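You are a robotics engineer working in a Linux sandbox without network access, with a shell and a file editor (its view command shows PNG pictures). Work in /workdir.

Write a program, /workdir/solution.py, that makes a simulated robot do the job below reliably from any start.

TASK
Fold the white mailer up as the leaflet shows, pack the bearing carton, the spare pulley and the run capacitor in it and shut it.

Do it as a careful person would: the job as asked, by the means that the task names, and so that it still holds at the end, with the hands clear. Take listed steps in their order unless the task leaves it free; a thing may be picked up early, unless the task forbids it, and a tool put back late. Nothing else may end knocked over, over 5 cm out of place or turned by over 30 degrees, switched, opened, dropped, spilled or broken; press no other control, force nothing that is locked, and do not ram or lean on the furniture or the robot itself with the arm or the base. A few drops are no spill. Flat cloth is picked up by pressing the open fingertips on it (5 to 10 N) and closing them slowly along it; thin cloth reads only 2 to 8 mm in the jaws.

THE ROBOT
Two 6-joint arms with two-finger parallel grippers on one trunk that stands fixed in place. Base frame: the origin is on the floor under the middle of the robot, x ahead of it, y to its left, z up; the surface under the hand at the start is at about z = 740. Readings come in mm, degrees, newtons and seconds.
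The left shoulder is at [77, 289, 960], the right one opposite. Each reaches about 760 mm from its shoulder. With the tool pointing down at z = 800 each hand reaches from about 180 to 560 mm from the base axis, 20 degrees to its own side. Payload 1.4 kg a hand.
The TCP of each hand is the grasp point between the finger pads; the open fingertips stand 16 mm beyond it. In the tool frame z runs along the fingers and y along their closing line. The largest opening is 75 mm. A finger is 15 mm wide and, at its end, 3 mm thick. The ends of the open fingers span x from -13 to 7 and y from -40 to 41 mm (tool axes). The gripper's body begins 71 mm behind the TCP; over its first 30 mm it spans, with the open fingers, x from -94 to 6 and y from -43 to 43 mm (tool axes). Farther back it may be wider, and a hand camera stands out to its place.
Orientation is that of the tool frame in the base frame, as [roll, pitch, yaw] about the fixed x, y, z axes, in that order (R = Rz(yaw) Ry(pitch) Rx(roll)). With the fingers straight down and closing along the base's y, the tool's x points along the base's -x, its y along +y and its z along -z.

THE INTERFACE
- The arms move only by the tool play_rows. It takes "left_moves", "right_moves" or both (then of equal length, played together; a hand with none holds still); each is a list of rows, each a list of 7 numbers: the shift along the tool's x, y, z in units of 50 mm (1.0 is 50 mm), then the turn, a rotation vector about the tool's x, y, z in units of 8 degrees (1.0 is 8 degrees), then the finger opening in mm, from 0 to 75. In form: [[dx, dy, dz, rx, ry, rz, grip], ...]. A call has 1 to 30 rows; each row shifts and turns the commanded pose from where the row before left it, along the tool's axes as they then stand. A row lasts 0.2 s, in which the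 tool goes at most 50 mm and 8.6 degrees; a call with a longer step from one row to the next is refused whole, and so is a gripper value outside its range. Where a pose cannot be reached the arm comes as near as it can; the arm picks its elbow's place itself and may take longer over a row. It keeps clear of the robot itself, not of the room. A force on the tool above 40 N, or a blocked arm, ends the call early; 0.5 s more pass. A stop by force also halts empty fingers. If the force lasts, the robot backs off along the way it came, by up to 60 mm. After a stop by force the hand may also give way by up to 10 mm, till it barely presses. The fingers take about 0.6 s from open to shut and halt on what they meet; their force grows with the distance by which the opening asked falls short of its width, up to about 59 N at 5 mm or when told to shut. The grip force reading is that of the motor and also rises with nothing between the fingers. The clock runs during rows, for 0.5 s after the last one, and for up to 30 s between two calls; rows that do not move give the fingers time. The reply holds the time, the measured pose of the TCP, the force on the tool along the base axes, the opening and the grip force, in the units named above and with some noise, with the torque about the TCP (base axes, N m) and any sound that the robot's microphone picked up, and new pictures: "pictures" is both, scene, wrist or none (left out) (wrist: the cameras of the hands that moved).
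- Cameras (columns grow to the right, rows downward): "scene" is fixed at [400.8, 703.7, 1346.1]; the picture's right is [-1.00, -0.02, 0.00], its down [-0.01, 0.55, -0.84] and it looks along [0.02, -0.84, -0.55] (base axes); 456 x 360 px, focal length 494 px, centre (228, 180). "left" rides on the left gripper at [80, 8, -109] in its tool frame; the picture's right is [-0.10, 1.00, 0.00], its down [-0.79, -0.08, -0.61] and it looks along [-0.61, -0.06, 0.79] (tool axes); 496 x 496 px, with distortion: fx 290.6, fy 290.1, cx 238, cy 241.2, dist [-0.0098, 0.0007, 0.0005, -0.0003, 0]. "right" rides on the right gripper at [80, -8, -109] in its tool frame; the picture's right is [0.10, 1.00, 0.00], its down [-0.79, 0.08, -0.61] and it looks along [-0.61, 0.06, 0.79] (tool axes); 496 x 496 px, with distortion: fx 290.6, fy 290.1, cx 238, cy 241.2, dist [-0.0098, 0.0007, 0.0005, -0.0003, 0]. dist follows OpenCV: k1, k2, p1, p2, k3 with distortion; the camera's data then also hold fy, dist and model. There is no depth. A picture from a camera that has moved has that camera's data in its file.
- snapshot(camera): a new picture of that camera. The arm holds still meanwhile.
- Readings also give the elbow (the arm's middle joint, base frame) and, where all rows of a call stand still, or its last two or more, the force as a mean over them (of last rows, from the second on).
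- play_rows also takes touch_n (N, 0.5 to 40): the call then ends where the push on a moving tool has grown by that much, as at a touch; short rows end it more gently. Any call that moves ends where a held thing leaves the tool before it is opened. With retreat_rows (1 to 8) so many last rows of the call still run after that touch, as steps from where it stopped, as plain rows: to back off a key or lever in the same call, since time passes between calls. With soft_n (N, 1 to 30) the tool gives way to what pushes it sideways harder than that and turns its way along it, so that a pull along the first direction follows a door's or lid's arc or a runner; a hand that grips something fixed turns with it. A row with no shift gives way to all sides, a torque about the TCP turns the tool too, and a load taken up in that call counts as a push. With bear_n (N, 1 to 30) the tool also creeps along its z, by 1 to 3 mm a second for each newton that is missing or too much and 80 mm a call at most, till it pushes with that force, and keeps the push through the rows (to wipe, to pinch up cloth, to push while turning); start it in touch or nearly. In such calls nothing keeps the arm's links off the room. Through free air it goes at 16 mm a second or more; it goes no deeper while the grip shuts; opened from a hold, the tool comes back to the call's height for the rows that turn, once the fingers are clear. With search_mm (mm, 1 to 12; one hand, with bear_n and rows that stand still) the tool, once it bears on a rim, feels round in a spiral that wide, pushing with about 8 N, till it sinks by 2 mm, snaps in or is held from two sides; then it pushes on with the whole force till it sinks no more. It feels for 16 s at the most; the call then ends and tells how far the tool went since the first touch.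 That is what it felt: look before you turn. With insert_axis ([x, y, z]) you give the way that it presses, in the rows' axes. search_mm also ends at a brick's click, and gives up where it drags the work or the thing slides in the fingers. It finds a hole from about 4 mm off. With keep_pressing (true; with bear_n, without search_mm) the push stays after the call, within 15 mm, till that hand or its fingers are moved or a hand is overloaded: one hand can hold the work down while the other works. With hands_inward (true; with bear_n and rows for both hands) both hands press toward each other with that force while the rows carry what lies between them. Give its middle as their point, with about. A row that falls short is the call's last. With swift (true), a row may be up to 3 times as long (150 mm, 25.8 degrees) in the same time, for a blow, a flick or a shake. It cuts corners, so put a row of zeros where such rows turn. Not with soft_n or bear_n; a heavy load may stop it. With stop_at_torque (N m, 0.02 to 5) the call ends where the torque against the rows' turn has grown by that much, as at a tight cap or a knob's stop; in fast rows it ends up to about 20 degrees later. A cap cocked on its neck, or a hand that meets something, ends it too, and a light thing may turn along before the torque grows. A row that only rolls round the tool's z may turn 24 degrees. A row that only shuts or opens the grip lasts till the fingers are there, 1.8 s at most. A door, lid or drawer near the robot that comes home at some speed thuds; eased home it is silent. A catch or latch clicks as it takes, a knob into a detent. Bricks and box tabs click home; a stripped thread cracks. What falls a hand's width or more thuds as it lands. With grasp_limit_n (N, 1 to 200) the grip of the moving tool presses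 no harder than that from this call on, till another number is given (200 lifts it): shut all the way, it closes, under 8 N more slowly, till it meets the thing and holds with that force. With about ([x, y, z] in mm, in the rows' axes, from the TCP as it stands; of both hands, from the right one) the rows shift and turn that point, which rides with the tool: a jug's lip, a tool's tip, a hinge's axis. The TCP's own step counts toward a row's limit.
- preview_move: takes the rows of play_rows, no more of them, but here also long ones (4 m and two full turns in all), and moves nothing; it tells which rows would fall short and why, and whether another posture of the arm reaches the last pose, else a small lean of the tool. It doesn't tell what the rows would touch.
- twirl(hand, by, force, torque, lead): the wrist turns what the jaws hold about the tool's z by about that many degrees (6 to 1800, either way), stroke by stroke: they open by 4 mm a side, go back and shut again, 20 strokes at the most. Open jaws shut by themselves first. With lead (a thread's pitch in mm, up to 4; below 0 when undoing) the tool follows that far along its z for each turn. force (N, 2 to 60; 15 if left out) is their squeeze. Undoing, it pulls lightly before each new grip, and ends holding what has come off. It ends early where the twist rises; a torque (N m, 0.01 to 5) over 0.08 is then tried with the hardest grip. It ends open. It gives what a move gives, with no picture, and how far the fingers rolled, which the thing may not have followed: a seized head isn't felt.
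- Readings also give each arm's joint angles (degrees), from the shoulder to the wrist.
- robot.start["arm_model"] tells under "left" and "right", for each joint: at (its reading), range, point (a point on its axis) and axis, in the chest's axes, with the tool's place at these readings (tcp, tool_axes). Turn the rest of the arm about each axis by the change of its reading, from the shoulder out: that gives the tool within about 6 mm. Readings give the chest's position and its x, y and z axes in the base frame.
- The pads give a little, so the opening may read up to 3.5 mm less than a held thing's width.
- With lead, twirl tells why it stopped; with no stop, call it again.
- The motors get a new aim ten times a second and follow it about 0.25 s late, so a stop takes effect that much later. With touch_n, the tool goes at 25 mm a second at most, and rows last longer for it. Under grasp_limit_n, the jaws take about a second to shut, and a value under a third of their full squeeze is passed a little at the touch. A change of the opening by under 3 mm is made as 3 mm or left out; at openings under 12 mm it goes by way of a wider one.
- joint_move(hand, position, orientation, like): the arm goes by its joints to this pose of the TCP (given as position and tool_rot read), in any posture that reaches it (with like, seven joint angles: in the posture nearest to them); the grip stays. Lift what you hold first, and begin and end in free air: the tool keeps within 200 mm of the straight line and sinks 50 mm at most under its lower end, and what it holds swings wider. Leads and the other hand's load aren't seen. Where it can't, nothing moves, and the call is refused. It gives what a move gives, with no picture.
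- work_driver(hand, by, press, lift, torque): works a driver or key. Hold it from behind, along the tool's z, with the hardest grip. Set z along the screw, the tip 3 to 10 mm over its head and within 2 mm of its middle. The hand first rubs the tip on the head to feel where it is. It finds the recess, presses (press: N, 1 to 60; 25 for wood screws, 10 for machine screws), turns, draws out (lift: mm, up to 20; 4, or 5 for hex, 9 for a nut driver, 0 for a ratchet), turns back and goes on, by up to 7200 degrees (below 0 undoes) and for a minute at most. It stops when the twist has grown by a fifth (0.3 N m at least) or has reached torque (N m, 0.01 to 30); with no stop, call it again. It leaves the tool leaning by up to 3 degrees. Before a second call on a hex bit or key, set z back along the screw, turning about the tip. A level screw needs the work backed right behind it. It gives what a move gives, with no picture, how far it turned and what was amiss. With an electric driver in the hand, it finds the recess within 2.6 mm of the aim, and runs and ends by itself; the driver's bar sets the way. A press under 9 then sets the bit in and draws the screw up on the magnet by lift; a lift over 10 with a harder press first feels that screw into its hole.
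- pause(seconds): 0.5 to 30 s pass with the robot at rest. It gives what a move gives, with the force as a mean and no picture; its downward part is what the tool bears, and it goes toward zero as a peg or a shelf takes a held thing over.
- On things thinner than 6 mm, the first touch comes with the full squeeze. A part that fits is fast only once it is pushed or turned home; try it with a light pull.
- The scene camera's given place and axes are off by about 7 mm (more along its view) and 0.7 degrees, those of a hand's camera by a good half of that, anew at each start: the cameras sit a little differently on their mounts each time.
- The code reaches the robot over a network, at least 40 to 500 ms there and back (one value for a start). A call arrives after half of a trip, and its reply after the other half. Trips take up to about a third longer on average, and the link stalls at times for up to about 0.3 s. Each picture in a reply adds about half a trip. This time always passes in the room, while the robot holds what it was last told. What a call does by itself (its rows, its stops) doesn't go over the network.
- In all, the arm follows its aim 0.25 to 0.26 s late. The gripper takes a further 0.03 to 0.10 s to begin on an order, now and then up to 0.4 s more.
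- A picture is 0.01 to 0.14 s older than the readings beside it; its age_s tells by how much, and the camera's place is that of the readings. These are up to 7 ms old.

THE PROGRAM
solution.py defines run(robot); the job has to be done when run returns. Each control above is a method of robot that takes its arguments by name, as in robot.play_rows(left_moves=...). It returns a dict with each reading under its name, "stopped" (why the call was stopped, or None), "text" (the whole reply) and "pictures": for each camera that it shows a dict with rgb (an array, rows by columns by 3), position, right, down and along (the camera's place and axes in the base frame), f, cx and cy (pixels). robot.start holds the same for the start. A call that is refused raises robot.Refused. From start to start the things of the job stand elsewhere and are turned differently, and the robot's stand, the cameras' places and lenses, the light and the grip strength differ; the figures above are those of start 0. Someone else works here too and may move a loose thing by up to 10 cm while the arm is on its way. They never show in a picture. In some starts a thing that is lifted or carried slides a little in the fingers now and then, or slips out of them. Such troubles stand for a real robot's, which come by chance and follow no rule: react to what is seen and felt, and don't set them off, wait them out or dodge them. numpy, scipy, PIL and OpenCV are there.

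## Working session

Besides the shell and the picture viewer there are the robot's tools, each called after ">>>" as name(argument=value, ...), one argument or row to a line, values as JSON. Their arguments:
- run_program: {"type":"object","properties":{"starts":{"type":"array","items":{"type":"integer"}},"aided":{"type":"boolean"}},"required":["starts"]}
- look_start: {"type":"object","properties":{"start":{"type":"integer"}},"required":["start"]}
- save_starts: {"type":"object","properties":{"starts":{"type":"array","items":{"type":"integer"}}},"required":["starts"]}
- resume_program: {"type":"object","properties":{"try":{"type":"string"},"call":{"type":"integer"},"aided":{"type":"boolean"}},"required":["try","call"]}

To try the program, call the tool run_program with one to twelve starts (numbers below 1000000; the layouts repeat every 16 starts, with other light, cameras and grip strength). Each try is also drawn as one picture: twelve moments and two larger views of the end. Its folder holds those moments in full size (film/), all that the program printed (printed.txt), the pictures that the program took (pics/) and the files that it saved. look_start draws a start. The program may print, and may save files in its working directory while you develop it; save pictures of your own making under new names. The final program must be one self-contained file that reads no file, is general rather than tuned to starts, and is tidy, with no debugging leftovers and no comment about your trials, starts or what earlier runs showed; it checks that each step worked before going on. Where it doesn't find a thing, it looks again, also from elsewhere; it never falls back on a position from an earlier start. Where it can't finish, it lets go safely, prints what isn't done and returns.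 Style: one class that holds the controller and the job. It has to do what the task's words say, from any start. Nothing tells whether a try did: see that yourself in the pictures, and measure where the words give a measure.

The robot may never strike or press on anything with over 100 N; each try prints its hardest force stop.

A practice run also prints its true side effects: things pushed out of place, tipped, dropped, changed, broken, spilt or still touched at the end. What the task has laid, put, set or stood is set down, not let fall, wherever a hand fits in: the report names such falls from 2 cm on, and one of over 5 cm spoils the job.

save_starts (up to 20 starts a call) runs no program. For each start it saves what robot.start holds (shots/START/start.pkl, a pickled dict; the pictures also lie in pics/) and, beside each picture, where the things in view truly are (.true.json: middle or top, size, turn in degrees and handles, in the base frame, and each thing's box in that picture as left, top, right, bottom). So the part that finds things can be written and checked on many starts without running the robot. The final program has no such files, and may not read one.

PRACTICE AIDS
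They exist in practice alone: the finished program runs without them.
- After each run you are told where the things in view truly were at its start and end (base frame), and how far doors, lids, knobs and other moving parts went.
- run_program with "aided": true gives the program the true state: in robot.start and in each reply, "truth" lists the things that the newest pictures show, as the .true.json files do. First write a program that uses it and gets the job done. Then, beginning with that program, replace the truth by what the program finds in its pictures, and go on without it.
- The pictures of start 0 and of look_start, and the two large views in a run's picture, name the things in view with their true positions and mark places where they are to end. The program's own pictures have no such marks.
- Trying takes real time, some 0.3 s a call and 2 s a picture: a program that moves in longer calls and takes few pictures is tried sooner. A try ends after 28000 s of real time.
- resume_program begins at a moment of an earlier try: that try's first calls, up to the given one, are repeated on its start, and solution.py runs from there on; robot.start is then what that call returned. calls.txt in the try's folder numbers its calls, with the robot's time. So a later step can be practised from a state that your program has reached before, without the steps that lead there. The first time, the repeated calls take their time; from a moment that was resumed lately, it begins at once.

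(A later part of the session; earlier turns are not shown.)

>>> run_program(
  starts=[104,105,106,107,108,109,110,111,112,113,114,115],
)

```text
start 104: the program ran to its end; ended at 1486 s after 580 calls; force stops 0; side effects: none; picture: runs/085_start104/film.png
truly, at the start (base frame, mm): white mailer middle [431.0, -81.0, 741.0], turned -56.0 degrees; bearing carton middle [383.0, 264.0, 749.0], turned 86.0 degrees; white mailer inside top [434.0, -78.0, 743.0], turned -56.0 degrees; spare pulley middle [598.0, 196.0, 749.0], turned -67.0 degrees; run capacitor middle [282.0, 175.0, 750.0], turned -97.0 degrees; white mailer left front ear middle [292.0, -34.0, 741.0], turned to -0.0 degrees (shut 90.0, open 0.0); white mailer left inner wall middle [323.0, 81.0, 741.0], turned to 0.0 degrees (shut 90.0, open 0.0); white mailer front wall middle [356.0, -131.0, 741.0], turned to 0.0 degrees (shut 90.0, open 0.0); white mailer left wall top middle [342.0, 52.0, 741.0], turned to 0.0 degrees (shut 90.0, open 0.0); white mailer left back ear middle [440.0, 66.0, 741.0], turned to 0.0 degrees (shut 90.0, open 0.0); white mailer left outer wall middle [361.0, 23.0, 741.0], turned to -0.0 degrees (shut 90.0, open 0.0); white mailer left lid wing middle [522.0, 107.0, 741.0], turned to 0.0 degrees (shut 90.0, open 0.0); white mailer right front ear middle [422.0, -227.0, 741.0], turned to -0.0 degrees (shut 90.0, open 0.0); white mailer back wall middle [506.0, -30.0, 741.0], turned to -0.0 degrees (shut 90.0, open 0.0); white mailer right outer wall middle [501.0, -184.0, 741.0], turned to -0.0 degrees (shut 90.0, open 0.0); white mailer lid middle [580.0, 19.0, 741.0], turned to -0.0 degrees (shut 90.0, open 0.0)
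truly, at the end (base frame, mm): white mailer left wall top middle [382.0, 268.0, 804.0], turned to 92.6 degrees (shut 90.0, open 0.0); white mailer right wall top middle [410.0, 90.0, 804.0], turned to 91.7 degrees (shut 90.0, open 0.0); white mailer left front ear middle [349.0, 263.0, 772.0], turned to 89.5 degrees (shut 90.0, open 0.0); white mailer left outer wall middle [382.0, 272.0, 773.0], turned to 89.6 degrees (shut 90.0, open 0.0); white mailer left lid wing middle [384.0, 259.0, 779.0], turned to 94.0 degrees (shut 90.0, open 0.0); white mailer left inner wall middle [383.0, 265.0, 773.0], turned to 86.8 degrees (shut 90.0, open 0.0); white mailer right outer wall middle [411.0, 87.0, 773.0], turned to 89.6 degrees (shut 90.0, open 0.0); white mailer right lid wing middle [409.0, 98.0, 779.0], turned to 90.4 degrees (shut 90.0, open 0.0); white mailer right front ear middle [378.0, 85.0, 772.0], turned to 89.5 degrees (shut 90.0, open 0.0); white mailer right inner wall middle [410.0, 94.0, 773.0], turned to 87.6 degrees (shut 90.0, open 0.0); white mailer lid middle [396.0, 179.0, 802.0], turned to 91.1 degrees (shut 90.0, open 0.0); white mailer front wall middle [338.0, 170.0, 773.0], turned to 89.2 degrees (shut 90.0, open 0.0); white mailer tuck flap middle [340.0, 170.0, 772.0], turned to 88.5 degrees (shut 90.0, open 0.0); white mailer back wall middle [454.0, 188.0, 773.0], turned to 91.2 degrees (shut 90.0, open 0.0); leaflet middle [803.0, -54.0, 883.0], turned -89.0 degrees
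truly, parts that move: white mailer left front ear turns from 90 (shut) to 0 (open) degrees: -0 at the start, -18.8 to 154.2 on the way, 89.5 at the end; white mailer left inner wall turns from 90 (shut) to 0 (open) degrees: 0 at the start, 0 to 107.1 on the way, 86.8 at the end; white mailer front wall turns from 90 (shut) to 0 (open) degrees: 0 at the start, 0 to 146.1 on the way, 89.2 at the end; white mailer left wall top turns from 90 (shut) to 0 (open) degrees: 0 at the start, 0 to 98.7 on the way, 92.6 at the end; white mailer left back ear turns from 90 (shut) to 0 (open) degrees: 0 at the start, 0 to 155.7 on the way, 89.5 at the end; white mailer left outer wall turns from 90 (shut) to 0 (open) degrees: -0 at the start, -0 to 90.4 on the way, 89.6 at the end; white mailer left lid wing turns from 90 (shut) to 0 (open) degrees: 0 at the start, 0 to 172 on the way, 94 at the end; white mailer right front ear turns from 90 (shut) to 0 (open) degrees: -0 at the start, -18.8 to 148.6 on the way, 89.5 at the end
Trying again to tilt the back wall up: the right hand has no room.
The mailer is folded, packed and shut.

start 105: the program ran to its end; ended at 1714 s after 653 calls; force stops 0; side effects: none; picture: runs/085_start105/film.png
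truly, at the start (base frame, mm): white mailer middle [326.0, -196.0, 741.0], turned -162.0 degrees; bearing carton middle [663.0, -6.0, 749.0], turned -21.0 degrees; white mailer inside top [327.0, -199.0, 743.0], turned -162.0 degrees; spare pulley middle [735.0, -198.0, 749.0], turned 52.0 degrees; run capacitor middle [614.0, 66.0, 750.0], turned -118.0 degrees; white mailer back wall middle [353.0, -282.0, 741.0], turned to -0.0 degrees (shut 90.0, open 0.0); white mailer right outer wall middle [207.0, -234.0, 741.0], turned to -0.0 degrees (shut 90.0, open 0.0); white mailer right back ear middle [242.0, -316.0, 741.0], turned to 0.0 degrees (shut 90.0, open 0.0); white mailer front wall middle [298.0, -110.0, 741.0], turned to 0.0 degrees (shut 90.0, open 0.0); white mailer right wall top middle [173.0, -245.0, 741.0], turned to 0.0 degrees (shut 90.0, open 0.0); white mailer left outer wall middle [444.0, -157.0, 741.0], turned to -0.0 degrees (shut 90.0, open 0.0); white mailer left back ear middle [463.0, -245.0, 741.0], turned to 0.0 degrees (shut 90.0, open 0.0); white mailer lid middle [381.0, -366.0, 741.0], turned to -0.0 degrees (shut 90.0, open 0.0); white mailer right front ear middle [188.0, -146.0, 741.0], turned to -0.0 degrees (shut 90.0, open 0.0); white mailer right lid wing middle [281.0, -399.0, 741.0], turned to 0.0 degrees (shut 90.0, open 0.0); white mailer right inner wall middle [141.0, -255.0, 741.0], turned to 0.0 degrees (shut 90.0, open 0.0)
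truly, at the end (base frame, mm): white mailer middle [399.0, -172.0, 741.0], turned -101.0 degrees; white mailer right wall top middle [382.0, -260.0, 804.0], turned to 92.4 degrees (shut 90.0, open 0.0); white mailer left wall top middle [416.0, -83.0, 804.0], turned to 92.4 degrees (shut 90.0, open 0.0); white mailer right outer wall middle [382.0, -264.0, 773.0], turned to 89.6 degrees (shut 90.0, open 0.0); white mailer right lid wing middle [384.0, -251.0, 779.0], turned to 93.4 degrees (shut 90.0, open 0.0); white mailer right inner wall middle [383.0, -257.0, 773.0], turned to 86.9 degrees (shut 90.0, open 0.0); white mailer left outer wall middle [416.0, -80.0, 773.0], turned to 89.6 degrees (shut 90.0, open 0.0); white mailer left lid wing middle [415.0, -92.0, 779.0], turned to 91.4 degrees (shut 90.0, open 0.0); white mailer left inner wall middle [415.0, -87.0, 773.0], turned to 86.9 degrees (shut 90.0, open 0.0); white mailer lid middle [399.0, -172.0, 802.0], turned to 90.9 degrees (shut 90.0, open 0.0); white mailer front wall middle [341.0, -161.0, 773.0], turned to 89.2 degrees (shut 90.0, open 0.0); white mailer tuck flap middle [344.0, -161.0, 772.0], turned to 88.7 degrees (shut 90.0, open 0.0); white mailer back wall middle [456.0, -182.0, 773.0], turned to 91.2 degrees (shut 90.0, open 0.0); leaflet middle [600.0, -508.0, 883.0], turned -139.0 degrees
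truly, parts that move: white mailer back wall turns from 90 (shut) to 0 (open) degrees: -0 at the start, -0.2 to 92.3 on the way, 91.2 at the end; white mailer right outer wall turns from 90 (shut) to 0 (open) degrees: -0 at the start, -0 to 90.4 on the way, 89.6 at the end; white mailer right back ear turns from 90 (shut) to 0 (open) degrees: 0 at the start, 0 to 157.4 on the way, 89.5 at the end; white mailer front wall turns from 90 (shut) to 0 (open) degrees: 0 at the start, 0 to 148.5 on the way, 89.2 at the end; white mailer right wall top turns from 90 (shut) to 0 (open) degrees: 0 at the start, -0.1 to 98.9 on the way, 92.4 at the end; white mailer left outer wall turns from 90 (shut) to 0 (open) degrees: -0 at the start, -0.5 to 91.6 on the way, 89.6 at the end; white mailer left back ear turns from 90 (shut) to 0 (open) degrees: 0 at the start, 0 to 156.1 on the way, 89.5 at the end; white mailer lid turns from 90 (shut) to 0 (open) degrees: -0 at the start, -4.1 to 91.1 on the way, 90.9 at the end
Trying again to tilt the back wall up: the right hand has no room.
The mailer is folded, packed and shut.

start 106: the program ran to its end; ended at 1388 s after 548 calls; force stops 1, the hardest at 40 N; side effects: none; picture: runs/085_start106/film.png
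truly, at the start (base frame, mm): white mailer middle [327.0, -222.0, 741.0], turned -115.0 degrees; bearing carton middle [693.0, -223.0, 749.0], turned 23.0 degrees; white mailer inside top [331.0, -223.0, 743.0], turned -115.0 degrees; spare pulley middle [613.0, 88.0, 749.0], turned -124.0 degrees; run capacitor middle [584.0, -27.0, 750.0], turned -118.0 degrees; white mailer front wall middle [245.0, -184.0, 741.0], turned to 0.0 degrees (shut 90.0, open 0.0); white mailer back wall middle [409.0, -260.0, 741.0], turned to -0.0 degrees (shut 90.0, open 0.0); white mailer right outer wall middle [274.0, -335.0, 741.0], turned to -0.0 degrees (shut 90.0, open 0.0); white mailer right front ear middle [197.0, -289.0, 741.0], turned to -0.0 degrees (shut 90.0, open 0.0); white mailer left outer wall middle [380.0, -108.0, 741.0], turned to -0.0 degrees (shut 90.0, open 0.0); white mailer right back ear middle [359.0, -365.0, 741.0], turned to 0.0 degrees (shut 90.0, open 0.0); white mailer right wall top middle [259.0, -367.0, 741.0], turned to 0.0 degrees (shut 90.0, open 0.0); white mailer left front ear middle [295.0, -79.0, 741.0], turned to -0.0 degrees (shut 90.0, open 0.0); white mailer left back ear middle [457.0, -154.0, 741.0], turned to 0.0 degrees (shut 90.0, open 0.0); white mailer left wall top middle [395.0, -77.0, 741.0], turned to 0.0 degrees (shut 90.0, open 0.0); white mailer right inner wall middle [245.0, -398.0, 741.0], turned to 0.0 degrees (shut 90.0, open 0.0)
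truly, at the end (base frame, mm): white mailer right wall top middle [372.0, -242.0, 804.0], turned to 92.5 degrees (shut 90.0, open 0.0); white mailer right outer wall middle [371.0, -245.0, 773.0], turned to 89.6 degrees (shut 90.0, open 0.0); white mailer right lid wing middle [374.0, -233.0, 779.0], turned to 92.7 degrees (shut 90.0, open 0.0); white mailer left wall top middle [404.0, -64.0, 804.0], turned to 90.7 degrees (shut 90.0, open 0.0); white mailer right inner wall middle [373.0, -238.0, 773.0], turned to 86.9 degrees (shut 90.0, open 0.0); white mailer left outer wall middle [404.0, -61.0, 773.0], turned to 89.6 degrees (shut 90.0, open 0.0); white mailer left lid wing middle [403.0, -72.0, 779.0], turned to 89.1 degrees (shut 90.0, open 0.0); white mailer left inner wall middle [403.0, -68.0, 773.0], turned to 88.7 degrees (shut 90.0, open 0.0); white mailer lid middle [388.0, -153.0, 802.0], turned to 91.1 degrees (shut 90.0, open 0.0); white mailer front wall middle [329.0, -143.0, 773.0], turned to 89.2 degrees (shut 90.0, open 0.0); white mailer tuck flap middle [332.0, -143.0, 772.0], turned to 88.5 degrees (shut 90.0, open 0.0); white mailer back wall middle [445.0, -163.0, 773.0], turned to 91.2 degrees (shut 90.0, open 0.0); leaflet middle [636.0, -481.0, 883.0], turned -137.0 degrees
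truly, parts that move: white mailer front wall turns from 90 (shut) to 0 (open) degrees: 0 at the start, 0 to 149.7 on the way, 89.2 at the end; white mailer back wall turns from 90 (shut) to 0 (open) degrees: -0 at the start, -0.1 to 91.2 on the way, 91.2 at the end; white mailer right outer wall turns from 90 (shut) to 0 (open) degrees: -0 at the start, -0 to 90.4 on the way, 89.6 at the end; white mailer right front ear turns from 90 (shut) to 0 (open) degrees: -0 at the start, -28.7 to 160.6 on the way, 89.5 at the end; white mailer left outer wall turns from 90 (shut) to 0 (open) degrees: -0 at the start, -0 to 91 on the way, 89.6 at the end; white mailer right back ear turns from 90 (shut) to 0 (open) degrees: 0 at the start, 0 to 157.3 on the way, 89.5 at the end; white mailer right wall top turns from 90 (shut) to 0 (open) degrees: 0 at the start, -0.1 to 98.8 on the way, 92.5 at the end; white mailer left front ear turns from 90 (shut) to 0 (open) degrees: -0 at the start, -28.7 to 147.4 on the way, 89.5 at the end
The mailer is folded, packed and shut.

start 107: the program ran to its end; ended at 2191 s after 649 calls; force stops 0; side effects: none; picture: runs/085_start107/film.png
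truly, at the start (base frame, mm): white mailer middle [302.0, -190.0, 741.0], turned -124.0 degrees; bearing carton middle [586.0, -14.0, 749.0], turned -154.0 degrees; white mailer inside top [305.0, -192.0, 743.0], turned -124.0 degrees; spare pulley middle [628.0, -139.0, 749.0], turned -155.0 degrees; run capacitor middle [529.0, 109.0, 750.0], turned -173.0 degrees; white mailer back wall middle [377.0, -241.0, 741.0], turned to -0.0 degrees (shut 90.0, open 0.0); white mailer left front ear middle [293.0, -44.0, 741.0], turned to -0.0 degrees (shut 90.0, open 0.0); white mailer right back ear middle [311.0, -336.0, 741.0], turned to 0.0 degrees (shut 90.0, open 0.0); white mailer right outer wall middle [232.0, -294.0, 741.0], turned to -0.0 degrees (shut 90.0, open 0.0); white mailer front wall middle [227.0, -140.0, 741.0], turned to 0.0 degrees (shut 90.0, open 0.0); white mailer lid middle [451.0, -290.0, 741.0], turned to -0.0 degrees (shut 90.0, open 0.0); white mailer left back ear middle [441.0, -144.0, 741.0], turned to 0.0 degrees (shut 90.0, open 0.0); white mailer right wall top middle [213.0, -323.0, 741.0], turned to 0.0 degrees (shut 90.0, open 0.0); white mailer left outer wall middle [372.0, -87.0, 741.0], turned to -0.0 degrees (shut 90.0, open 0.0); white mailer right front ear middle [163.0, -237.0, 741.0], turned to -0.0 degrees (shut 90.0, open 0.0); white mailer right lid wing middle [392.0, -378.0, 741.0], turned to 0.0 degrees (shut 90.0, open 0.0)
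truly, at the end (base frame, mm): white mailer middle [332.0, -545.0, 742.0], turned 0.0 degrees; bearing carton middle [586.0, -14.0, 749.0], turned -154.0 degrees; white mailer inside top [332.0, -541.0, 743.0], turned 0.0 degrees; spare pulley middle [628.0, -139.0, 749.0], turned -155.0 degrees; run capacitor middle [347.0, -508.0, 753.0], turned 180.0 degrees; white mailer tuck flap middle [332.0, -544.0, 935.0], turned to 1.0 degrees (shut 90.0, open 0.0); white mailer left lid wing middle [227.0, -509.0, 858.0], turned to -0.7 degrees (shut 90.0, open 0.0); white mailer lid middle [333.0, -510.0, 857.0], turned to 22.4 degrees (shut 90.0, open 0.0); white mailer left wall top middle [242.0, -544.0, 804.0], turned to 92.6 degrees (shut 90.0, open 0.0); white mailer right lid wing middle [438.0, -511.0, 858.0], turned to 1.2 degrees (shut 90.0, open 0.0); white mailer left outer wall middle [239.0, -544.0, 773.0], turned to 89.6 degrees (shut 90.0, open 0.0); white mailer left back ear middle [242.0, -512.0, 771.0], turned to 89.5 degrees (shut 90.0, open 0.0); white mailer front wall middle [332.0, -604.0, 773.0], turned to 89.5 degrees (shut 90.0, open 0.0); white mailer back wall middle [333.0, -486.0, 773.0], turned to 91.2 degrees (shut 90.0, open 0.0); white mailer right wall top middle [422.0, -545.0, 804.0], turned to 93.6 degrees (shut 90.0, open 0.0); white mailer right inner wall middle [419.0, -545.0, 773.0], turned to 85.8 degrees (shut 90.0, open 0.0)
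truly, parts that move: white mailer back wall turns from 90 (shut) to 0 (open) degrees: -0 at the start, -0.1 to 91.2 on the way, 91.2 at the end; white mailer left front ear turns from 90 (shut) to 0 (open) degrees: -0 at the start, -23.9 to 147.1 on the way, 89.5 at the end; white mailer right back ear turns from 90 (shut) to 0 (open) degrees: 0 at the start, 0 to 159.5 on the way, 89.5 at the end; white mailer right outer wall turns from 90 (shut) to 0 (open) degrees: -0 at the start, -0 to 90.4 on the way, 89.6 at the end; white mailer front wall turns from 90 (shut) to 0 (open) degrees: 0 at the start, 0 to 148 on the way, 89.5 at the end; white mailer lid turns from 90 (shut) to 0 (open) degrees: -0 at the start, -1.1 to 40.8 on the way, 22.4 at the end; white mailer left back ear turns from 90 (shut) to 0 (open) degrees: 0 at the start, 0 to 158 on the way, 89.5 at the end; white mailer right wall top turns from 90 (shut) to 0 (open) degrees: 0 at the start, -0.1 to 98.4 on the way, 93.6 at the end
Trying again to pack the parts: the mailer is not recognised.
Trying again to pack the parts: the mailer is not recognised.
Trying again to pack the parts: the mailer is not recognised.
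Trying again to pack the parts: the mailer is not recognised.
Trying again to pack the parts: the mailer is not recognised.
Trying again to pack the parts: the mailer is not recognised.
Trying again to pack the parts: the mailer is not recognised.
Trying again to pack the parts: the mailer is not recognised.
Trying again to pack the parts: the mailer is not recognised.
Trying again to pack the parts: the mailer is not recognised.
Trying again to pack the parts: the mailer is not recognised.
Trying again to pack the parts: the mailer is not recognised.
Trying again to pack the parts: the mailer is not recognised.
Trying again to pack the parts: the mailer is not recognised.
Trying again to pack the parts: the mailer is not recognised.
Trying again to pack the parts: the mailer is not recognised.
Trying again to pack the parts: the mailer is not recognised.
Trying again to pack the parts: the mailer is not recognised.
Trying again to pack the parts: the mailer is not recognised.
Trying again to pack the parts: the mailer is not recognised.
Trying again to pack the parts: the mailer is not recognised.
Trying again to pack the parts: the mailer is not recognised.
Trying again to pack the parts: the mailer is not recognised.
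Not done: could not pack the parts: the mailer is not recognised.  Packed so far: run capacitor; the mailer is not shut.

start 108: the program ran to its end; ended at 2066 s after 703 calls; force stops 1, the hardest at 40 N; side effects: none; picture: runs/085_start108/film.png
truly, at the start (base frame, mm): white mailer middle [271.0, 70.0, 741.0], turned -61.0 degrees; bearing carton middle [360.0, 411.0, 749.0], turned 175.0 degrees; white mailer inside top [275.0, 72.0, 743.0], turned -61.0 degrees; spare pulley middle [433.0, 299.0, 749.0], turned -64.0 degrees; run capacitor middle [277.0, 454.0, 750.0], turned -36.0 degrees; white mailer front wall middle [192.0, 27.0, 741.0], turned to 0.0 degrees (shut 90.0, open 0.0); white mailer right outer wall middle [332.0, -39.0, 741.0], turned to -0.0 degrees (shut 90.0, open 0.0); white mailer right front ear middle [249.0, -74.0, 741.0], turned to -0.0 degrees (shut 90.0, open 0.0); white mailer right wall top middle [348.0, -70.0, 741.0], turned to 0.0 degrees (shut 90.0, open 0.0); white mailer back wall middle [351.0, 114.0, 741.0], turned to -0.0 degrees (shut 90.0, open 0.0); white mailer right back ear middle [405.0, 12.0, 741.0], turned to 0.0 degrees (shut 90.0, open 0.0); white mailer right inner wall middle [365.0, -100.0, 741.0], turned to 0.0 degrees (shut 90.0, open 0.0); white mailer left lid wing middle [378.0, 250.0, 741.0], turned to 0.0 degrees (shut 90.0, open 0.0); white mailer left back ear middle [293.0, 215.0, 741.0], turned to 0.0 degrees (shut 90.0, open 0.0); white mailer left inner wall middle [177.0, 240.0, 741.0], turned to 0.0 degrees (shut 90.0, open 0.0); white mailer left front ear middle [137.0, 129.0, 741.0], turned to -0.0 degrees (shut 90.0, open 0.0)
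truly, at the end (base frame, mm): white mailer left wall top middle [367.0, 232.0, 804.0], turned to 92.7 degrees (shut 90.0, open 0.0); white mailer left front ear middle [334.0, 225.0, 772.0], turned to 89.5 degrees (shut 90.0, open 0.0); white mailer left outer wall middle [366.0, 235.0, 773.0], turned to 89.6 degrees (shut 90.0, open 0.0); white mailer left lid wing middle [369.0, 223.0, 779.0], turned to 92.4 degrees (shut 90.0, open 0.0); white mailer right wall top middle [401.0, 55.0, 804.0], turned to 92.6 degrees (shut 90.0, open 0.0); white mailer left inner wall middle [367.0, 228.0, 773.0], turned to 86.6 degrees (shut 90.0, open 0.0); white mailer right front ear middle [369.0, 48.0, 772.0], turned to 89.5 degrees (shut 90.0, open 0.0); white mailer right outer wall middle [402.0, 51.0, 773.0], turned to 89.6 degrees (shut 90.0, open 0.0); white mailer right lid wing middle [400.0, 63.0, 779.0], turned to 91.4 degrees (shut 90.0, open 0.0); white mailer right inner wall middle [401.0, 58.0, 773.0], turned to 86.8 degrees (shut 90.0, open 0.0); white mailer lid middle [384.0, 143.0, 802.0], turned to 91.0 degrees (shut 90.0, open 0.0); white mailer front wall middle [326.0, 132.0, 773.0], turned to 89.2 degrees (shut 90.0, open 0.0); white mailer tuck flap middle [329.0, 132.0, 772.0], turned to 88.6 degrees (shut 90.0, open 0.0); white mailer back wall middle [441.0, 154.0, 773.0], turned to 91.2 degrees (shut 90.0, open 0.0); leaflet middle [696.0, 115.0, 883.0], turned -91.0 degrees
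truly, parts that move: white mailer front wall turns from 90 (shut) to 0 (open) degrees: 0 at the start, 0 to 148.3 on the way, 89.2 at the end; white mailer right outer wall turns from 90 (shut) to 0 (open) degrees: -0 at the start, -0.7 to 91.4 on the way, 89.6 at the end; white mailer right front ear turns from 90 (shut) to 0 (open) degrees: -0 at the start, -25.1 to 158.6 on the way, 89.5 at the end; white mailer right wall top turns from 90 (shut) to 0 (open) degrees: 0 at the start, -0.1 to 98.6 on the way, 92.6 at the end; white mailer back wall turns from 90 (shut) to 0 (open) degrees: -0 at the start, -0.5 to 91.2 on the way, 91.2 at the end; white mailer right back ear turns from 90 (shut) to 0 (open) degrees: 0 at the start, 0 to 158.8 on the way, 89.5 at the end; white mailer right inner wall turns from 90 (shut) to 0 (open) degrees: 0 at the start, 0 to 110.8 on the way, 86.8 at the end; white mailer left lid wing turns from 90 (shut) to 0 (open) degrees: 0 at the start, 0 to 172 on the way, 92.4 at the end
Trying again to make the first side wall: the right hand has no room.
Trying again to pack the parts: the left hand has no room.
Trying again to pack the parts: the run capacitor slipped out.
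The mailer is folded, packed and shut.

start 109: the program ran to its end; ended at 1242 s after 525 calls; force stops 2, the hardest at 40 N; side effects: none; picture: runs/085_start109/film.png
truly, at the start (base frame, mm): white mailer middle [397.0, -221.0, 741.0], turned -166.0 degrees; bearing carton middle [508.0, 82.0, 749.0], turned 50.0 degrees; white mailer inside top [398.0, -225.0, 743.0], turned -166.0 degrees; spare pulley middle [631.0, 51.0, 749.0], turned 122.0 degrees; run capacitor middle [579.0, 144.0, 750.0], turned -42.0 degrees; white mailer right front ear middle [263.0, -161.0, 741.0], turned to -0.0 degrees (shut 90.0, open 0.0); white mailer right outer wall middle [275.0, -250.0, 741.0], turned to -0.0 degrees (shut 90.0, open 0.0); white mailer right wall top middle [241.0, -258.0, 741.0], turned to 0.0 degrees (shut 90.0, open 0.0); white mailer front wall middle [376.0, -133.0, 741.0], turned to 0.0 degrees (shut 90.0, open 0.0); white mailer right inner wall middle [208.0, -266.0, 741.0], turned to 0.0 degrees (shut 90.0, open 0.0); white mailer right back ear middle [305.0, -335.0, 741.0], turned to 0.0 degrees (shut 90.0, open 0.0); white mailer back wall middle [418.0, -309.0, 741.0], turned to -0.0 degrees (shut 90.0, open 0.0); white mailer left front ear middle [489.0, -107.0, 741.0], turned to -0.0 degrees (shut 90.0, open 0.0); white mailer left outer wall middle [518.0, -191.0, 741.0], turned to -0.0 degrees (shut 90.0, open 0.0); white mailer right lid wing middle [337.0, -421.0, 741.0], turned to 0.0 degrees (shut 90.0, open 0.0); white mailer left wall top middle [552.0, -183.0, 741.0], turned to 0.0 degrees (shut 90.0, open 0.0)
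truly, at the end (base frame, mm): white mailer right wall top middle [304.0, -233.0, 804.0], turned to 92.6 degrees (shut 90.0, open 0.0); white mailer right lid wing middle [307.0, -224.0, 779.0], turned to 92.9 degrees (shut 90.0, open 0.0); white mailer right outer wall middle [303.0, -236.0, 773.0], turned to 89.6 degrees (shut 90.0, open 0.0); white mailer right inner wall middle [305.0, -229.0, 773.0], turned to 86.8 degrees (shut 90.0, open 0.0); white mailer left wall top middle [354.0, -60.0, 805.0], turned to 90.3 degrees (shut 90.0, open 0.0); white mailer lid middle [329.0, -146.0, 803.0], turned to 90.8 degrees (shut 90.0, open 0.0); white mailer front wall middle [272.0, -130.0, 773.0], turned to 89.2 degrees (shut 90.0, open 0.0); white mailer tuck flap middle [275.0, -131.0, 772.0], turned to 88.9 degrees (shut 90.0, open 0.0); white mailer left outer wall middle [355.0, -56.0, 773.0], turned to 89.6 degrees (shut 90.0, open 0.0); white mailer left lid wing middle [352.0, -67.0, 779.0], turned to 89.0 degrees (shut 90.0, open 0.0); white mailer left inner wall middle [353.0, -63.0, 773.0], turned to 89.1 degrees (shut 90.0, open 0.0); white mailer back wall middle [385.0, -162.0, 773.0], turned to 91.2 degrees (shut 90.0, open 0.0)
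truly, parts that move: white mailer right front ear turns from 90 (shut) to 0 (open) degrees: -0 at the start, -25.3 to 155.8 on the way, 89.5 at the end; white mailer right outer wall turns from 90 (shut) to 0 (open) degrees: -0 at the start, -0 to 90.4 on the way, 89.6 at the end; white mailer right wall top turns from 90 (shut) to 0 (open) degrees: 0 at the start, -0.1 to 98.9 on the way, 92.6 at the end; white mailer front wall turns from 90 (shut) to 0 (open) degrees: 0 at the start, 0 to 148.6 on the way, 89.2 at the end; white mailer right inner wall turns from 90 (shut) to 0 (open) degrees: 0 at the start, -0.1 to 109.1 on the way, 86.8 at the end; white mailer right back ear turns from 90 (shut) to 0 (open) degrees: 0 at the start, 0 to 155.7 on the way, 89.5 at the end; white mailer back wall turns from 90 (shut) to 0 (open) degrees: -0 at the start, -0.2 to 91.2 on the way, 91.2 at the end; white mailer left front ear turns from 90 (shut) to 0 (open) degrees: -0 at the start, -25.3 to 155.7 on the way, 89.5 at the end
The mailer is folded, packed and shut.

start 110: the program ran to its end; ended at 3562 s after 1765 calls; force stops 2, the hardest at 40 N; side effects: none; picture: runs/085_start110/film.png
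truly, at the start (base frame, mm): white mailer middle [319.0, -164.0, 741.0], turned -154.0 degrees; bearing carton middle [470.0, 22.0, 749.0], turned -8.0 degrees; white mailer inside top [320.0, -168.0, 743.0], turned -154.0 degrees; spare pulley middle [684.0, -68.0, 749.0], turned 121.0 degrees; run capacitor middle [587.0, -54.0, 750.0], turned -177.0 degrees; white mailer left front ear middle [385.0, -33.0, 741.0], turned to -0.0 degrees (shut 90.0, open 0.0); white mailer front wall middle [279.0, -83.0, 741.0], turned to 0.0 degrees (shut 90.0, open 0.0); white mailer right back ear middle [253.0, -295.0, 741.0], turned to 0.0 degrees (shut 90.0, open 0.0); white mailer back wall middle [358.0, -246.0, 741.0], turned to -0.0 degrees (shut 90.0, open 0.0); white mailer right outer wall middle [206.0, -218.0, 741.0], turned to -0.0 degrees (shut 90.0, open 0.0); white mailer left outer wall middle [431.0, -110.0, 741.0], turned to -0.0 degrees (shut 90.0, open 0.0); white mailer right lid wing middle [302.0, -372.0, 741.0], turned to 0.0 degrees (shut 90.0, open 0.0); white mailer left wall top middle [463.0, -95.0, 741.0], turned to 0.0 degrees (shut 90.0, open 0.0); white mailer lid middle [396.0, -326.0, 741.0], turned to -0.0 degrees (shut 90.0, open 0.0); white mailer right wall top middle [175.0, -234.0, 741.0], turned to 0.0 degrees (shut 90.0, open 0.0); white mailer left inner wall middle [494.0, -80.0, 741.0], turned to 0.0 degrees (shut 90.0, open 0.0)
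truly, at the end (base frame, mm): white mailer middle [392.0, -158.0, 741.0], turned -101.0 degrees; bearing carton middle [267.0, -98.0, 749.0], turned -3.0 degrees; white mailer inside top [396.0, -159.0, 743.0], turned -101.0 degrees; spare pulley middle [503.0, 149.0, 749.0], turned 120.0 degrees; run capacitor middle [552.0, 56.0, 750.0], turned -169.0 degrees; white mailer right front ear middle [337.0, -242.0, 776.0], turned to 84.5 degrees (shut 90.0, open 0.0); white mailer left inner wall middle [412.0, -52.0, 808.0], turned to 73.7 degrees (shut 90.0, open 0.0); white mailer left wall top middle [418.0, -25.0, 792.0], turned to 33.2 degrees (shut 90.0, open 0.0); white mailer right inner wall middle [355.0, -349.0, 742.0], turned to -0.1 degrees (shut 90.0, open 0.0); white mailer right wall top middle [362.0, -315.0, 742.0], turned to -0.1 degrees (shut 90.0, open 0.0); white mailer right back ear middle [434.0, -262.0, 781.0], turned to 82.3 degrees (shut 90.0, open 0.0); white mailer right outer wall middle [368.0, -281.0, 742.0], turned to 0.3 degrees (shut 90.0, open 0.0); white mailer right lid wing middle [512.0, -289.0, 829.0], turned to -1.3 degrees (shut 90.0, open 0.0); white mailer left front ear middle [372.0, -58.0, 776.0], turned to 80.3 degrees (shut 90.0, open 0.0); white mailer left outer wall middle [414.0, -46.0, 765.0], turned to 48.3 degrees (shut 90.0, open 0.0); white mailer front wall middle [329.0, -146.0, 772.0], turned to 79.8 degrees (shut 90.0, open 0.0)
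truly, parts that move: white mailer left front ear turns from 90 (shut) to 0 (open) degrees: -0 at the start, -20 to 149 on the way, 80.3 at the end; white mailer front wall turns from 90 (shut) to 0 (open) degrees: 0 at the start, 0 to 147 on the way, 79.8 at the end; white mailer right back ear turns from 90 (shut) to 0 (open) degrees: 0 at the start, 0 to 160.3 on the way, 82.3 at the end; white mailer back wall turns from 90 (shut) to 0 (open) degrees: -0 at the start, -0.2 to 91.4 on the way, 47.2 at the end; white mailer right outer wall turns from 90 (shut) to 0 (open) degrees: -0 at the start, -0.5 to 6.9 on the way, 0.3 at the end; white mailer left outer wall turns from 90 (shut) to 0 (open) degrees: -0 at the start, -0.3 to 91.6 on the way, 48.3 at the end; white mailer right lid wing turns from 90 (shut) to 0 (open) degrees: 0 at the start, -1.3 to 0.5 on the way, -1.3 at the end; white mailer left wall top turns from 90 (shut) to 0 (open) degrees: 0 at the start, -3.7 to 71.4 on the way, 33.2 at the end
Trying again to raise the front wall: the front wall was not caught.
Trying again to make the first side wall: the tabs of the left wall do not catch.
Trying again to make the first side wall: the tabs of the left wall do not catch.
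Trying again to make the first side wall: the tabs of the left wall do not catch.
Trying again to make the first side wall: the tabs of the left wall do not catch.
Trying again to make the first side wall: the tabs of the left wall do not catch.
Trying again to make the first side wall: the tabs of the left wall do not catch.
Trying again to make the first side wall: the tabs of the left wall do not catch.
Trying again to make the first side wall: the tabs of the left wall do not catch.
Trying again to make the first side wall: the tabs of the left wall do not catch.
Not done: could not make the first side wall: the tabs of the left wall do not catch.  Packed so far: nothing; the mailer is not shut.

start 111: the program ran to its end; ended at 1886 s after 675 calls; force stops 1, the hardest at 40 N; side effects: none; picture: runs/085_start111/film.png
truly, at the start (base frame, mm): white mailer middle [285.0, 84.0, 741.0], turned -73.0 degrees; bearing carton middle [498.0, 456.0, 749.0], turned 144.0 degrees; white mailer inside top [289.0, 85.0, 743.0], turned -73.0 degrees; spare pulley middle [502.0, 301.0, 749.0], turned 152.0 degrees; run capacitor middle [323.0, 439.0, 750.0], turned 28.0 degrees; white mailer left inner wall middle [229.0, 270.0, 741.0], turned to 0.0 degrees (shut 90.0, open 0.0); white mailer left wall top middle [239.0, 237.0, 741.0], turned to 0.0 degrees (shut 90.0, open 0.0); white mailer right outer wall middle [321.0, -36.0, 741.0], turned to -0.0 degrees (shut 90.0, open 0.0); white mailer front wall middle [199.0, 58.0, 741.0], turned to 0.0 degrees (shut 90.0, open 0.0); white mailer left outer wall middle [249.0, 203.0, 741.0], turned to -0.0 degrees (shut 90.0, open 0.0); white mailer right front ear middle [234.0, -53.0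, 741.0], turned to -0.0 degrees (shut 90.0, open 0.0); white mailer left back ear middle [337.0, 221.0, 741.0], turned to 0.0 degrees (shut 90.0, open 0.0); white mailer right wall top middle [332.0, -69.0, 741.0], turned to 0.0 degrees (shut 90.0, open 0.0); white mailer back wall middle [372.0, 110.0, 741.0], turned to -0.0 degrees (shut 90.0, open 0.0); white mailer right back ear middle [404.0, -1.0, 741.0], turned to 0.0 degrees (shut 90.0, open 0.0); white mailer right inner wall middle [341.0, -102.0, 741.0], turned to 0.0 degrees (shut 90.0, open 0.0)
truly, at the end (base frame, mm): white mailer left wall top middle [376.0, 232.0, 804.0], turned to 92.7 degrees (shut 90.0, open 0.0); white mailer right wall top middle [405.0, 54.0, 804.0], turned to 92.5 degrees (shut 90.0, open 0.0); white mailer left lid wing middle [378.0, 223.0, 779.0], turned to 92.2 degrees (shut 90.0, open 0.0); white mailer left outer wall middle [376.0, 235.0, 773.0], turned to 89.6 degrees (shut 90.0, open 0.0); white mailer left inner wall middle [377.0, 228.0, 773.0], turned to 86.7 degrees (shut 90.0, open 0.0); white mailer right outer wall middle [406.0, 51.0, 773.0], turned to 89.6 degrees (shut 90.0, open 0.0); white mailer right lid wing middle [404.0, 62.0, 779.0], turned to 90.8 degrees (shut 90.0, open 0.0); white mailer right inner wall middle [405.0, 58.0, 773.0], turned to 86.8 degrees (shut 90.0, open 0.0); white mailer lid middle [391.0, 143.0, 803.0], turned to 90.5 degrees (shut 90.0, open 0.0); white mailer tuck flap middle [335.0, 134.0, 773.0], turned to 89.1 degrees (shut 90.0, open 0.0); white mailer front wall middle [332.0, 133.0, 773.0], turned to 89.2 degrees (shut 90.0, open 0.0); white mailer back wall middle [448.0, 152.0, 773.0], turned to 91.2 degrees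 (shut 90.0, open 0.0); leaflet middle [708.0, 106.0, 883.0], turned -90.0 degrees
truly, parts that move: white mailer left inner wall turns from 90 (shut) to 0 (open) degrees: 0 at the start, 0 to 105.5 on the way, 86.7 at the end; white mailer left wall top turns from 90 (shut) to 0 (open) degrees: 0 at the start, -0.1 to 98.3 on the way, 92.7 at the end; white mailer right outer wall turns from 90 (shut) to 0 (open) degrees: -0 at the start, -0.6 to 90.7 on the way, 89.6 at the end; white mailer front wall turns from 90 (shut) to 0 (open) degrees: 0 at the start, 0 to 149.1 on the way, 89.2 at the end; white mailer left outer wall turns from 90 (shut) to 0 (open) degrees: -0 at the start, -0 to 90.4 on the way, 89.6 at the end; white mailer right front ear turns from 90 (shut) to 0 (open) degrees: -0 at the start, -27.4 to 152.1 on the way, 89.5 at the end; white mailer left back ear turns from 90 (shut) to 0 (open) degrees: 0 at the start, 0 to 156 on the way, 89.5 at the end; white mailer right wall top turns from 90 (shut) to 0 (open) degrees: 0 at the start, -0.1 to 98 on the way, 92.5 at the end
Trying again to raise the front wall: the left hand has no room.
Trying again to tilt the back wall up: the left hand has no room.
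Trying again to pack the parts: the run capacitor slipped out.
The mailer is folded, packed and shut.

start 112: the program ran to its end; ended at 1914 s after 726 calls; force stops 2, the hardest at 40 N; side effects: none; picture: runs/085_start112/film.png
truly, at the start (base frame, mm): white mailer middle [374.0, -138.0, 741.0], turned -129.0 degrees; bearing carton middle [509.0, 118.0, 749.0], turned 107.0 degrees; white mailer inside top [377.0, -140.0, 743.0], turned -129.0 degrees; spare pulley middle [564.0, -57.0, 749.0], turned -30.0 degrees; run capacitor middle [620.0, 90.0, 750.0], turned -49.0 degrees; white mailer left front ear middle [378.0, 9.0, 741.0], turned to -0.0 degrees (shut 90.0, open 0.0); white mailer front wall middle [304.0, -81.0, 741.0], turned to 0.0 degrees (shut 90.0, open 0.0); white mailer right front ear middle [232.0, -172.0, 741.0], turned to -0.0 degrees (shut 90.0, open 0.0); white mailer right outer wall middle [296.0, -235.0, 741.0], turned to -0.0 degrees (shut 90.0, open 0.0); white mailer left wall top middle [475.0, -13.0, 741.0], turned to 0.0 degrees (shut 90.0, open 0.0); white mailer left outer wall middle [453.0, -40.0, 741.0], turned to -0.0 degrees (shut 90.0, open 0.0); white mailer left inner wall middle [496.0, 14.0, 741.0], turned to 0.0 degrees (shut 90.0, open 0.0); white mailer right wall top middle [274.0, -262.0, 741.0], turned to 0.0 degrees (shut 90.0, open 0.0); white mailer right inner wall middle [252.0, -289.0, 741.0], turned to 0.0 degrees (shut 90.0, open 0.0); white mailer right back ear middle [371.0, -284.0, 741.0], turned to 0.0 degrees (shut 90.0, open 0.0); white mailer back wall middle [445.0, -194.0, 741.0], turned to -0.0 degrees (shut 90.0, open 0.0)
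truly, at the end (base frame, mm): bearing carton middle [346.0, -85.0, 752.0], turned 166.0 degrees; run capacitor middle [329.0, -164.0, 753.0], turned -102.0 degrees; white mailer right wall top middle [345.0, -224.0, 804.0], turned to 91.3 degrees (shut 90.0, open 0.0); white mailer right lid wing middle [345.0, -214.0, 788.0], turned to 93.3 degrees (shut 90.0, open 0.0); white mailer right outer wall middle [344.0, -227.0, 773.0], turned to 89.6 degrees (shut 90.0, open 0.0); white mailer left wall top middle [387.0, -48.0, 804.0], turned to 90.7 degrees (shut 90.0, open 0.0); white mailer lid middle [368.0, -137.0, 811.0], turned to 83.3 degrees (shut 90.0, open 0.0); white mailer left lid wing middle [383.0, -59.0, 788.0], turned to 98.0 degrees (shut 90.0, open 0.0); white mailer left outer wall middle [388.0, -45.0, 773.0], turned to 89.6 degrees (shut 90.0, open 0.0); white mailer tuck flap middle [312.0, -123.0, 790.0], turned to 95.2 degrees (shut 90.0, open 0.0); white mailer front wall middle [308.0, -122.0, 773.0], turned to 89.1 degrees (shut 90.0, open 0.0); white mailer back wall middle [423.0, -150.0, 773.0], turned to 90.0 degrees (shut 90.0, open 0.0); leaflet middle [583.0, -465.0, 883.0], turned -135.0 degrees
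truly, parts that move: white mailer left front ear turns from 90 (shut) to 0 (open) degrees: -0 at the start, -25.9 to 152.5 on the way, 89.5 at the end; white mailer front wall turns from 90 (shut) to 0 (open) degrees: 0 at the start, 0 to 148.6 on the way, 89.1 at the end; white mailer right front ear turns from 90 (shut) to 0 (open) degrees: -0 at the start, -25.9 to 158.8 on the way, 89.5 at the end; white mailer right outer wall turns from 90 (shut) to 0 (open) degrees: -0 at the start, -0 to 90.4 on the way, 89.6 at the end; white mailer left wall top turns from 90 (shut) to 0 (open) degrees: 0 at the start, -0.1 to 98.5 on the way, 90.7 at the end; white mailer left outer wall turns from 90 (shut) to 0 (open) degrees: -0 at the start, -0 to 91 on the way, 89.6 at the end; white mailer left inner wall turns from 90 (shut) to 0 (open) degrees: 0 at the start, -0.1 to 113.8 on the way, 88.7 at the end; white mailer right wall top turns from 90 (shut) to 0 (open) degrees: 0 at the start, -0.1 to 99.8 on the way, 91.3 at the end
Trying again to shut the lid: the bearing carton was not caught.
The mailer is folded, packed and shut.

start 113: the program ran to its end; ended at 1675 s after 666 calls; force stops 0; side effects: none; picture: runs/085_start113/film.png
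truly, at the start (base frame, mm): white mailer middle [318.0, -241.0, 741.0], turned -138.0 degrees; bearing carton middle [566.0, 23.0, 749.0], turned -176.0 degrees; white mailer inside top [321.0, -244.0, 743.0], turned -138.0 degrees; spare pulley middle [551.0, -172.0, 749.0], turned -57.0 degrees; run capacitor middle [691.0, -114.0, 750.0], turned -2.0 degrees; white mailer right outer wall middle [225.0, -324.0, 741.0], turned to -0.0 degrees (shut 90.0, open 0.0); white mailer back wall middle [378.0, -309.0, 741.0], turned to -0.0 degrees (shut 90.0, open 0.0); white mailer right back ear middle [291.0, -385.0, 741.0], turned to 0.0 degrees (shut 90.0, open 0.0); white mailer right wall top middle [199.0, -347.0, 741.0], turned to 0.0 degrees (shut 90.0, open 0.0); white mailer front wall middle [258.0, -174.0, 741.0], turned to 0.0 degrees (shut 90.0, open 0.0); white mailer right front ear middle [172.0, -252.0, 741.0], turned to -0.0 degrees (shut 90.0, open 0.0); white mailer right inner wall middle [173.0, -370.0, 741.0], turned to 0.0 degrees (shut 90.0, open 0.0); white mailer left outer wall middle [411.0, -158.0, 741.0], turned to -0.0 degrees (shut 90.0, open 0.0); white mailer lid middle [438.0, -375.0, 741.0], turned to -0.0 degrees (shut 90.0, open 0.0); white mailer right lid wing middle [359.0, -445.0, 741.0], turned to 0.0 degrees (shut 90.0, open 0.0); white mailer left back ear middle [464.0, -230.0, 741.0], turned to 0.0 degrees (shut 90.0, open 0.0)
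truly, at the end (base frame, mm): white mailer right wall top middle [375.0, -228.0, 804.0], turned to 92.4 degrees (shut 90.0, open 0.0); white mailer left wall top middle [409.0, -51.0, 804.0], turned to 92.2 degrees (shut 90.0, open 0.0); white mailer right outer wall middle [374.0, -232.0, 773.0], turned to 89.6 degrees (shut 90.0, open 0.0); white mailer right lid wing middle [377.0, -219.0, 779.0], turned to 93.3 degrees (shut 90.0, open 0.0); white mailer right inner wall middle [375.0, -225.0, 773.0], turned to 87.0 degrees (shut 90.0, open 0.0); white mailer left outer wall middle [410.0, -48.0, 773.0], turned to 89.6 degrees (shut 90.0, open 0.0); white mailer left lid wing middle [408.0, -61.0, 779.0], turned to 92.9 degrees (shut 90.0, open 0.0); white mailer left inner wall middle [409.0, -55.0, 773.0], turned to 87.1 degrees (shut 90.0, open 0.0); white mailer lid middle [392.0, -140.0, 802.0], turned to 91.0 degrees (shut 90.0, open 0.0); white mailer front wall middle [334.0, -128.0, 773.0], turned to 89.2 degrees (shut 90.0, open 0.0); white mailer tuck flap middle [337.0, -129.0, 772.0], turned to 88.6 degrees (shut 90.0, open 0.0); white mailer back wall middle [449.0, -151.0, 773.0], turned to 91.2 degrees (shut 90.0, open 0.0); leaflet middle [580.0, -540.0, 883.0], turned -137.0 degrees
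truly, parts that move: white mailer right outer wall turns from 90 (shut) to 0 (open) degrees: -0 at the start, -0 to 90.6 on the way, 89.6 at the end; white mailer back wall turns from 90 (shut) to 0 (open) degrees: -0 at the start, -0.1 to 91.2 on the way, 91.2 at the end; white mailer right back ear turns from 90 (shut) to 0 (open) degrees: 0 at the start, 0 to 158 on the way, 89.5 at the end; white mailer right wall top turns from 90 (shut) to 0 (open) degrees: 0 at the start, -0.1 to 99.5 on the way, 92.4 at the end; white mailer front wall turns from 90 (shut) to 0 (open) degrees: 0 at the start, 0 to 148.2 on the way, 89.2 at the end; white mailer right front ear turns from 90 (shut) to 0 (open) degrees: -0 at the start, -25 to 162.8 on the way, 89.5 at the end; white mailer right inner wall turns from 90 (shut) to 0 (open) degrees: 0 at the start, -0.1 to 107 on the way, 87 at the end; white mailer left outer wall turns from 90 (shut) to 0 (open) degrees: -0 at the start, -0 to 91 on the way, 89.6 at the end
Trying again to pack the parts: the run capacitor was not caught.
The mailer is folded, packed and shut.

start 114: the program ran to its end; ended at 1872 s after 691 calls; force stops 0; side effects: none; picture: runs/085_start114/film.png
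truly, at the start (base frame, mm): white mailer middle [319.0, -343.0, 741.0], turned -118.0 degrees; bearing carton middle [552.0, -261.0, 749.0], turned 9.0 degrees; white mailer inside top [323.0, -345.0, 743.0], turned -118.0 degrees; spare pulley middle [681.0, -288.0, 749.0], turned -32.0 degrees; run capacitor middle [576.0, 7.0, 750.0], turned -114.0 degrees; white mailer back wall middle [400.0, -385.0, 741.0], turned to -0.0 degrees (shut 90.0, open 0.0); white mailer front wall middle [240.0, -301.0, 741.0], turned to 0.0 degrees (shut 90.0, open 0.0); white mailer left front ear middle [295.0, -199.0, 741.0], turned to -0.0 degrees (shut 90.0, open 0.0); white mailer right outer wall middle [261.0, -453.0, 741.0], turned to -0.0 degrees (shut 90.0, open 0.0); white mailer right back ear middle [344.0, -487.0, 741.0], turned to 0.0 degrees (shut 90.0, open 0.0); white mailer right front ear middle [186.0, -404.0, 741.0], turned to -0.0 degrees (shut 90.0, open 0.0); white mailer left outer wall middle [378.0, -232.0, 741.0], turned to -0.0 degrees (shut 90.0, open 0.0); white mailer right wall top middle [245.0, -484.0, 741.0], turned to 0.0 degrees (shut 90.0, open 0.0); white mailer left inner wall middle [410.0, -171.0, 741.0], turned to 0.0 degrees (shut 90.0, open 0.0); white mailer left back ear middle [453.0, -282.0, 741.0], turned to 0.0 degrees (shut 90.0, open 0.0); white mailer left wall top middle [394.0, -202.0, 741.0], turned to 0.0 degrees (shut 90.0, open 0.0)
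truly, at the end (base frame, mm): white mailer right wall top middle [389.0, -242.0, 804.0], turned to 92.3 degrees (shut 90.0, open 0.0); white mailer left wall top middle [402.0, -62.0, 804.0], turned to 90.6 degrees (shut 90.0, open 0.0); white mailer right outer wall middle [389.0, -246.0, 773.0], turned to 89.6 degrees (shut 90.0, open 0.0); white mailer right lid wing middle [391.0, -230.0, 779.0], turned to 98.8 degrees (shut 90.0, open 0.0); white mailer right inner wall middle [390.0, -238.0, 773.0], turned to 87.0 degrees (shut 90.0, open 0.0); white mailer left outer wall middle [402.0, -59.0, 773.0], turned to 89.6 degrees (shut 90.0, open 0.0); white mailer left lid wing middle [402.0, -71.0, 779.0], turned to 90.4 degrees (shut 90.0, open 0.0); white mailer left inner wall middle [402.0, -66.0, 773.0], turned to 88.8 degrees (shut 90.0, open 0.0); white mailer lid middle [396.0, -152.0, 802.0], turned to 91.1 degrees (shut 90.0, open 0.0); white mailer front wall middle [336.0, -148.0, 773.0], turned to 89.2 degrees (shut 90.0, open 0.0); white mailer tuck flap middle [339.0, -148.0, 772.0], turned to 88.5 degrees (shut 90.0, open 0.0); white mailer back wall middle [454.0, -156.0, 773.0], turned to 91.2 degrees (shut 90.0, open 0.0); leaflet middle [584.0, -615.0, 883.0], turned -138.0 degrees
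truly, parts that move: white mailer back wall turns from 90 (shut) to 0 (open) degrees: -0 at the start, -0.1 to 91.2 on the way, 91.2 at the end; white mailer front wall turns from 90 (shut) to 0 (open) degrees: 0 at the start, 0 to 148.5 on the way, 89.2 at the end; white mailer left front ear turns from 90 (shut) to 0 (open) degrees: -0 at the start, -25.2 to 154.1 on the way, 89.5 at the end; white mailer right outer wall turns from 90 (shut) to 0 (open) degrees: -0 at the start, -0 to 90.4 on the way, 89.6 at the end; white mailer right back ear turns from 90 (shut) to 0 (open) degrees: 0 at the start, 0 to 159.5 on the way, 89.5 at the end; white mailer right front ear turns from 90 (shut) to 0 (open) degrees: -0 at the start, -25.2 to 161.8 on the way, 89.5 at the end; white mailer left outer wall turns from 90 (shut) to 0 (open) degrees: -0 at the start, -0 to 91.1 on the way, 89.6 at the end; white mailer right wall top turns from 90 (shut) to 0 (open) degrees: 0 at the start, -0.1 to 99.8 on the way, 92.3 at the end
Trying again to pack the parts: the right hand has no room.
The mailer is folded, packed and shut.

start 115: the program ran to its end; ended at 1338 s after 559 calls; force stops 0; side effects: none; picture: runs/085_start115/film.png
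truly, at the start (base frame, mm): white mailer middle [400.0, -198.0, 741.0], turned -119.0 degrees; bearing carton middle [587.0, 159.0, 749.0], turned -116.0 degrees; white mailer inside top [403.0, -200.0, 743.0], turned -119.0 degrees; spare pulley middle [696.0, -112.0, 749.0], turned -81.0 degrees; run capacitor middle [488.0, 90.0, 750.0], turned 167.0 degrees; white mailer front wall middle [321.0, -154.0, 741.0], turned to 0.0 degrees (shut 90.0, open 0.0); white mailer right front ear middle [265.0, -256.0, 741.0], turned to -0.0 degrees (shut 90.0, open 0.0); white mailer left front ear middle [378.0, -53.0, 741.0], turned to -0.0 degrees (shut 90.0, open 0.0); white mailer right outer wall middle [339.0, -307.0, 741.0], turned to -0.0 degrees (shut 90.0, open 0.0); white mailer left outer wall middle [460.0, -89.0, 741.0], turned to -0.0 degrees (shut 90.0, open 0.0); white mailer right wall top middle [322.0, -338.0, 741.0], turned to 0.0 degrees (shut 90.0, open 0.0); white mailer back wall middle [479.0, -242.0, 741.0], turned to -0.0 degrees (shut 90.0, open 0.0); white mailer left wall top middle [477.0, -58.0, 741.0], turned to 0.0 degrees (shut 90.0, open 0.0); white mailer right inner wall middle [305.0, -368.0, 741.0], turned to 0.0 degrees (shut 90.0, open 0.0); white mailer right back ear middle [421.0, -343.0, 741.0], turned to 0.0 degrees (shut 90.0, open 0.0); white mailer left inner wall middle [494.0, -28.0, 741.0], turned to 0.0 degrees (shut 90.0, open 0.0)
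truly, at the end (base frame, mm): white mailer right wall top middle [362.0, -250.0, 804.0], turned to 92.7 degrees (shut 90.0, open 0.0); white mailer right lid wing middle [363.0, -241.0, 779.0], turned to 91.0 degrees (shut 90.0, open 0.0); white mailer right outer wall middle [361.0, -253.0, 773.0], turned to 89.6 degrees (shut 90.0, open 0.0); white mailer right inner wall middle [362.0, -246.0, 773.0], turned to 86.7 degrees (shut 90.0, open 0.0); white mailer left wall top middle [383.0, -70.0, 804.0], turned to 92.4 degrees (shut 90.0, open 0.0); white mailer lid middle [372.0, -160.0, 802.0], turned to 91.1 degrees (shut 90.0, open 0.0); white mailer left outer wall middle [383.0, -67.0, 773.0], turned to 89.6 degrees (shut 90.0, open 0.0); white mailer front wall middle [313.0, -153.0, 773.0], turned to 89.2 degrees (shut 90.0, open 0.0); white mailer tuck flap middle [316.0, -153.0, 772.0], turned to 88.5 degrees (shut 90.0, open 0.0); white mailer left lid wing middle [382.0, -78.0, 779.0], turned to 89.7 degrees (shut 90.0, open 0.0); white mailer left inner wall middle [382.0, -74.0, 773.0], turned to 87.0 degrees (shut 90.0, open 0.0); white mailer back wall middle [430.0, -167.0, 773.0], turned to 91.2 degrees (shut 90.0, open 0.0)
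truly, parts that move: white mailer front wall turns from 90 (shut) to 0 (open) degrees: 0 at the start, 0 to 149 on the way, 89.2 at the end; white mailer right front ear turns from 90 (shut) to 0 (open) degrees: -0 at the start, -25.3 to 155.4 on the way, 89.5 at the end; white mailer left front ear turns from 90 (shut) to 0 (open) degrees: -0 at the start, -25.3 to 146.8 on the way, 89.5 at the end; white mailer right outer wall turns from 90 (shut) to 0 (open) degrees: -0 at the start, -0 to 90.4 on the way, 89.6 at the end; white mailer left outer wall turns from 90 (shut) to 0 (open) degrees: -0 at the start, -0.6 to 91.5 on the way, 89.6 at the end; white mailer right wall top turns from 90 (shut) to 0 (open) degrees: 0 at the start, -0.1 to 98.5 on the way, 92.7 at the end; white mailer back wall turns from 90 (shut) to 0 (open) degrees: -0 at the start, -0.1 to 91.2 on the way, 91.2 at the end; white mailer left wall top turns from 90 (shut) to 0 (open) degrees: 0 at the start, -0.1 to 94.1 on the way, 92.4 at the end
Trying again to tilt the back wall up: the right hand has no room.
The mailer is folded, packed and shut.
```

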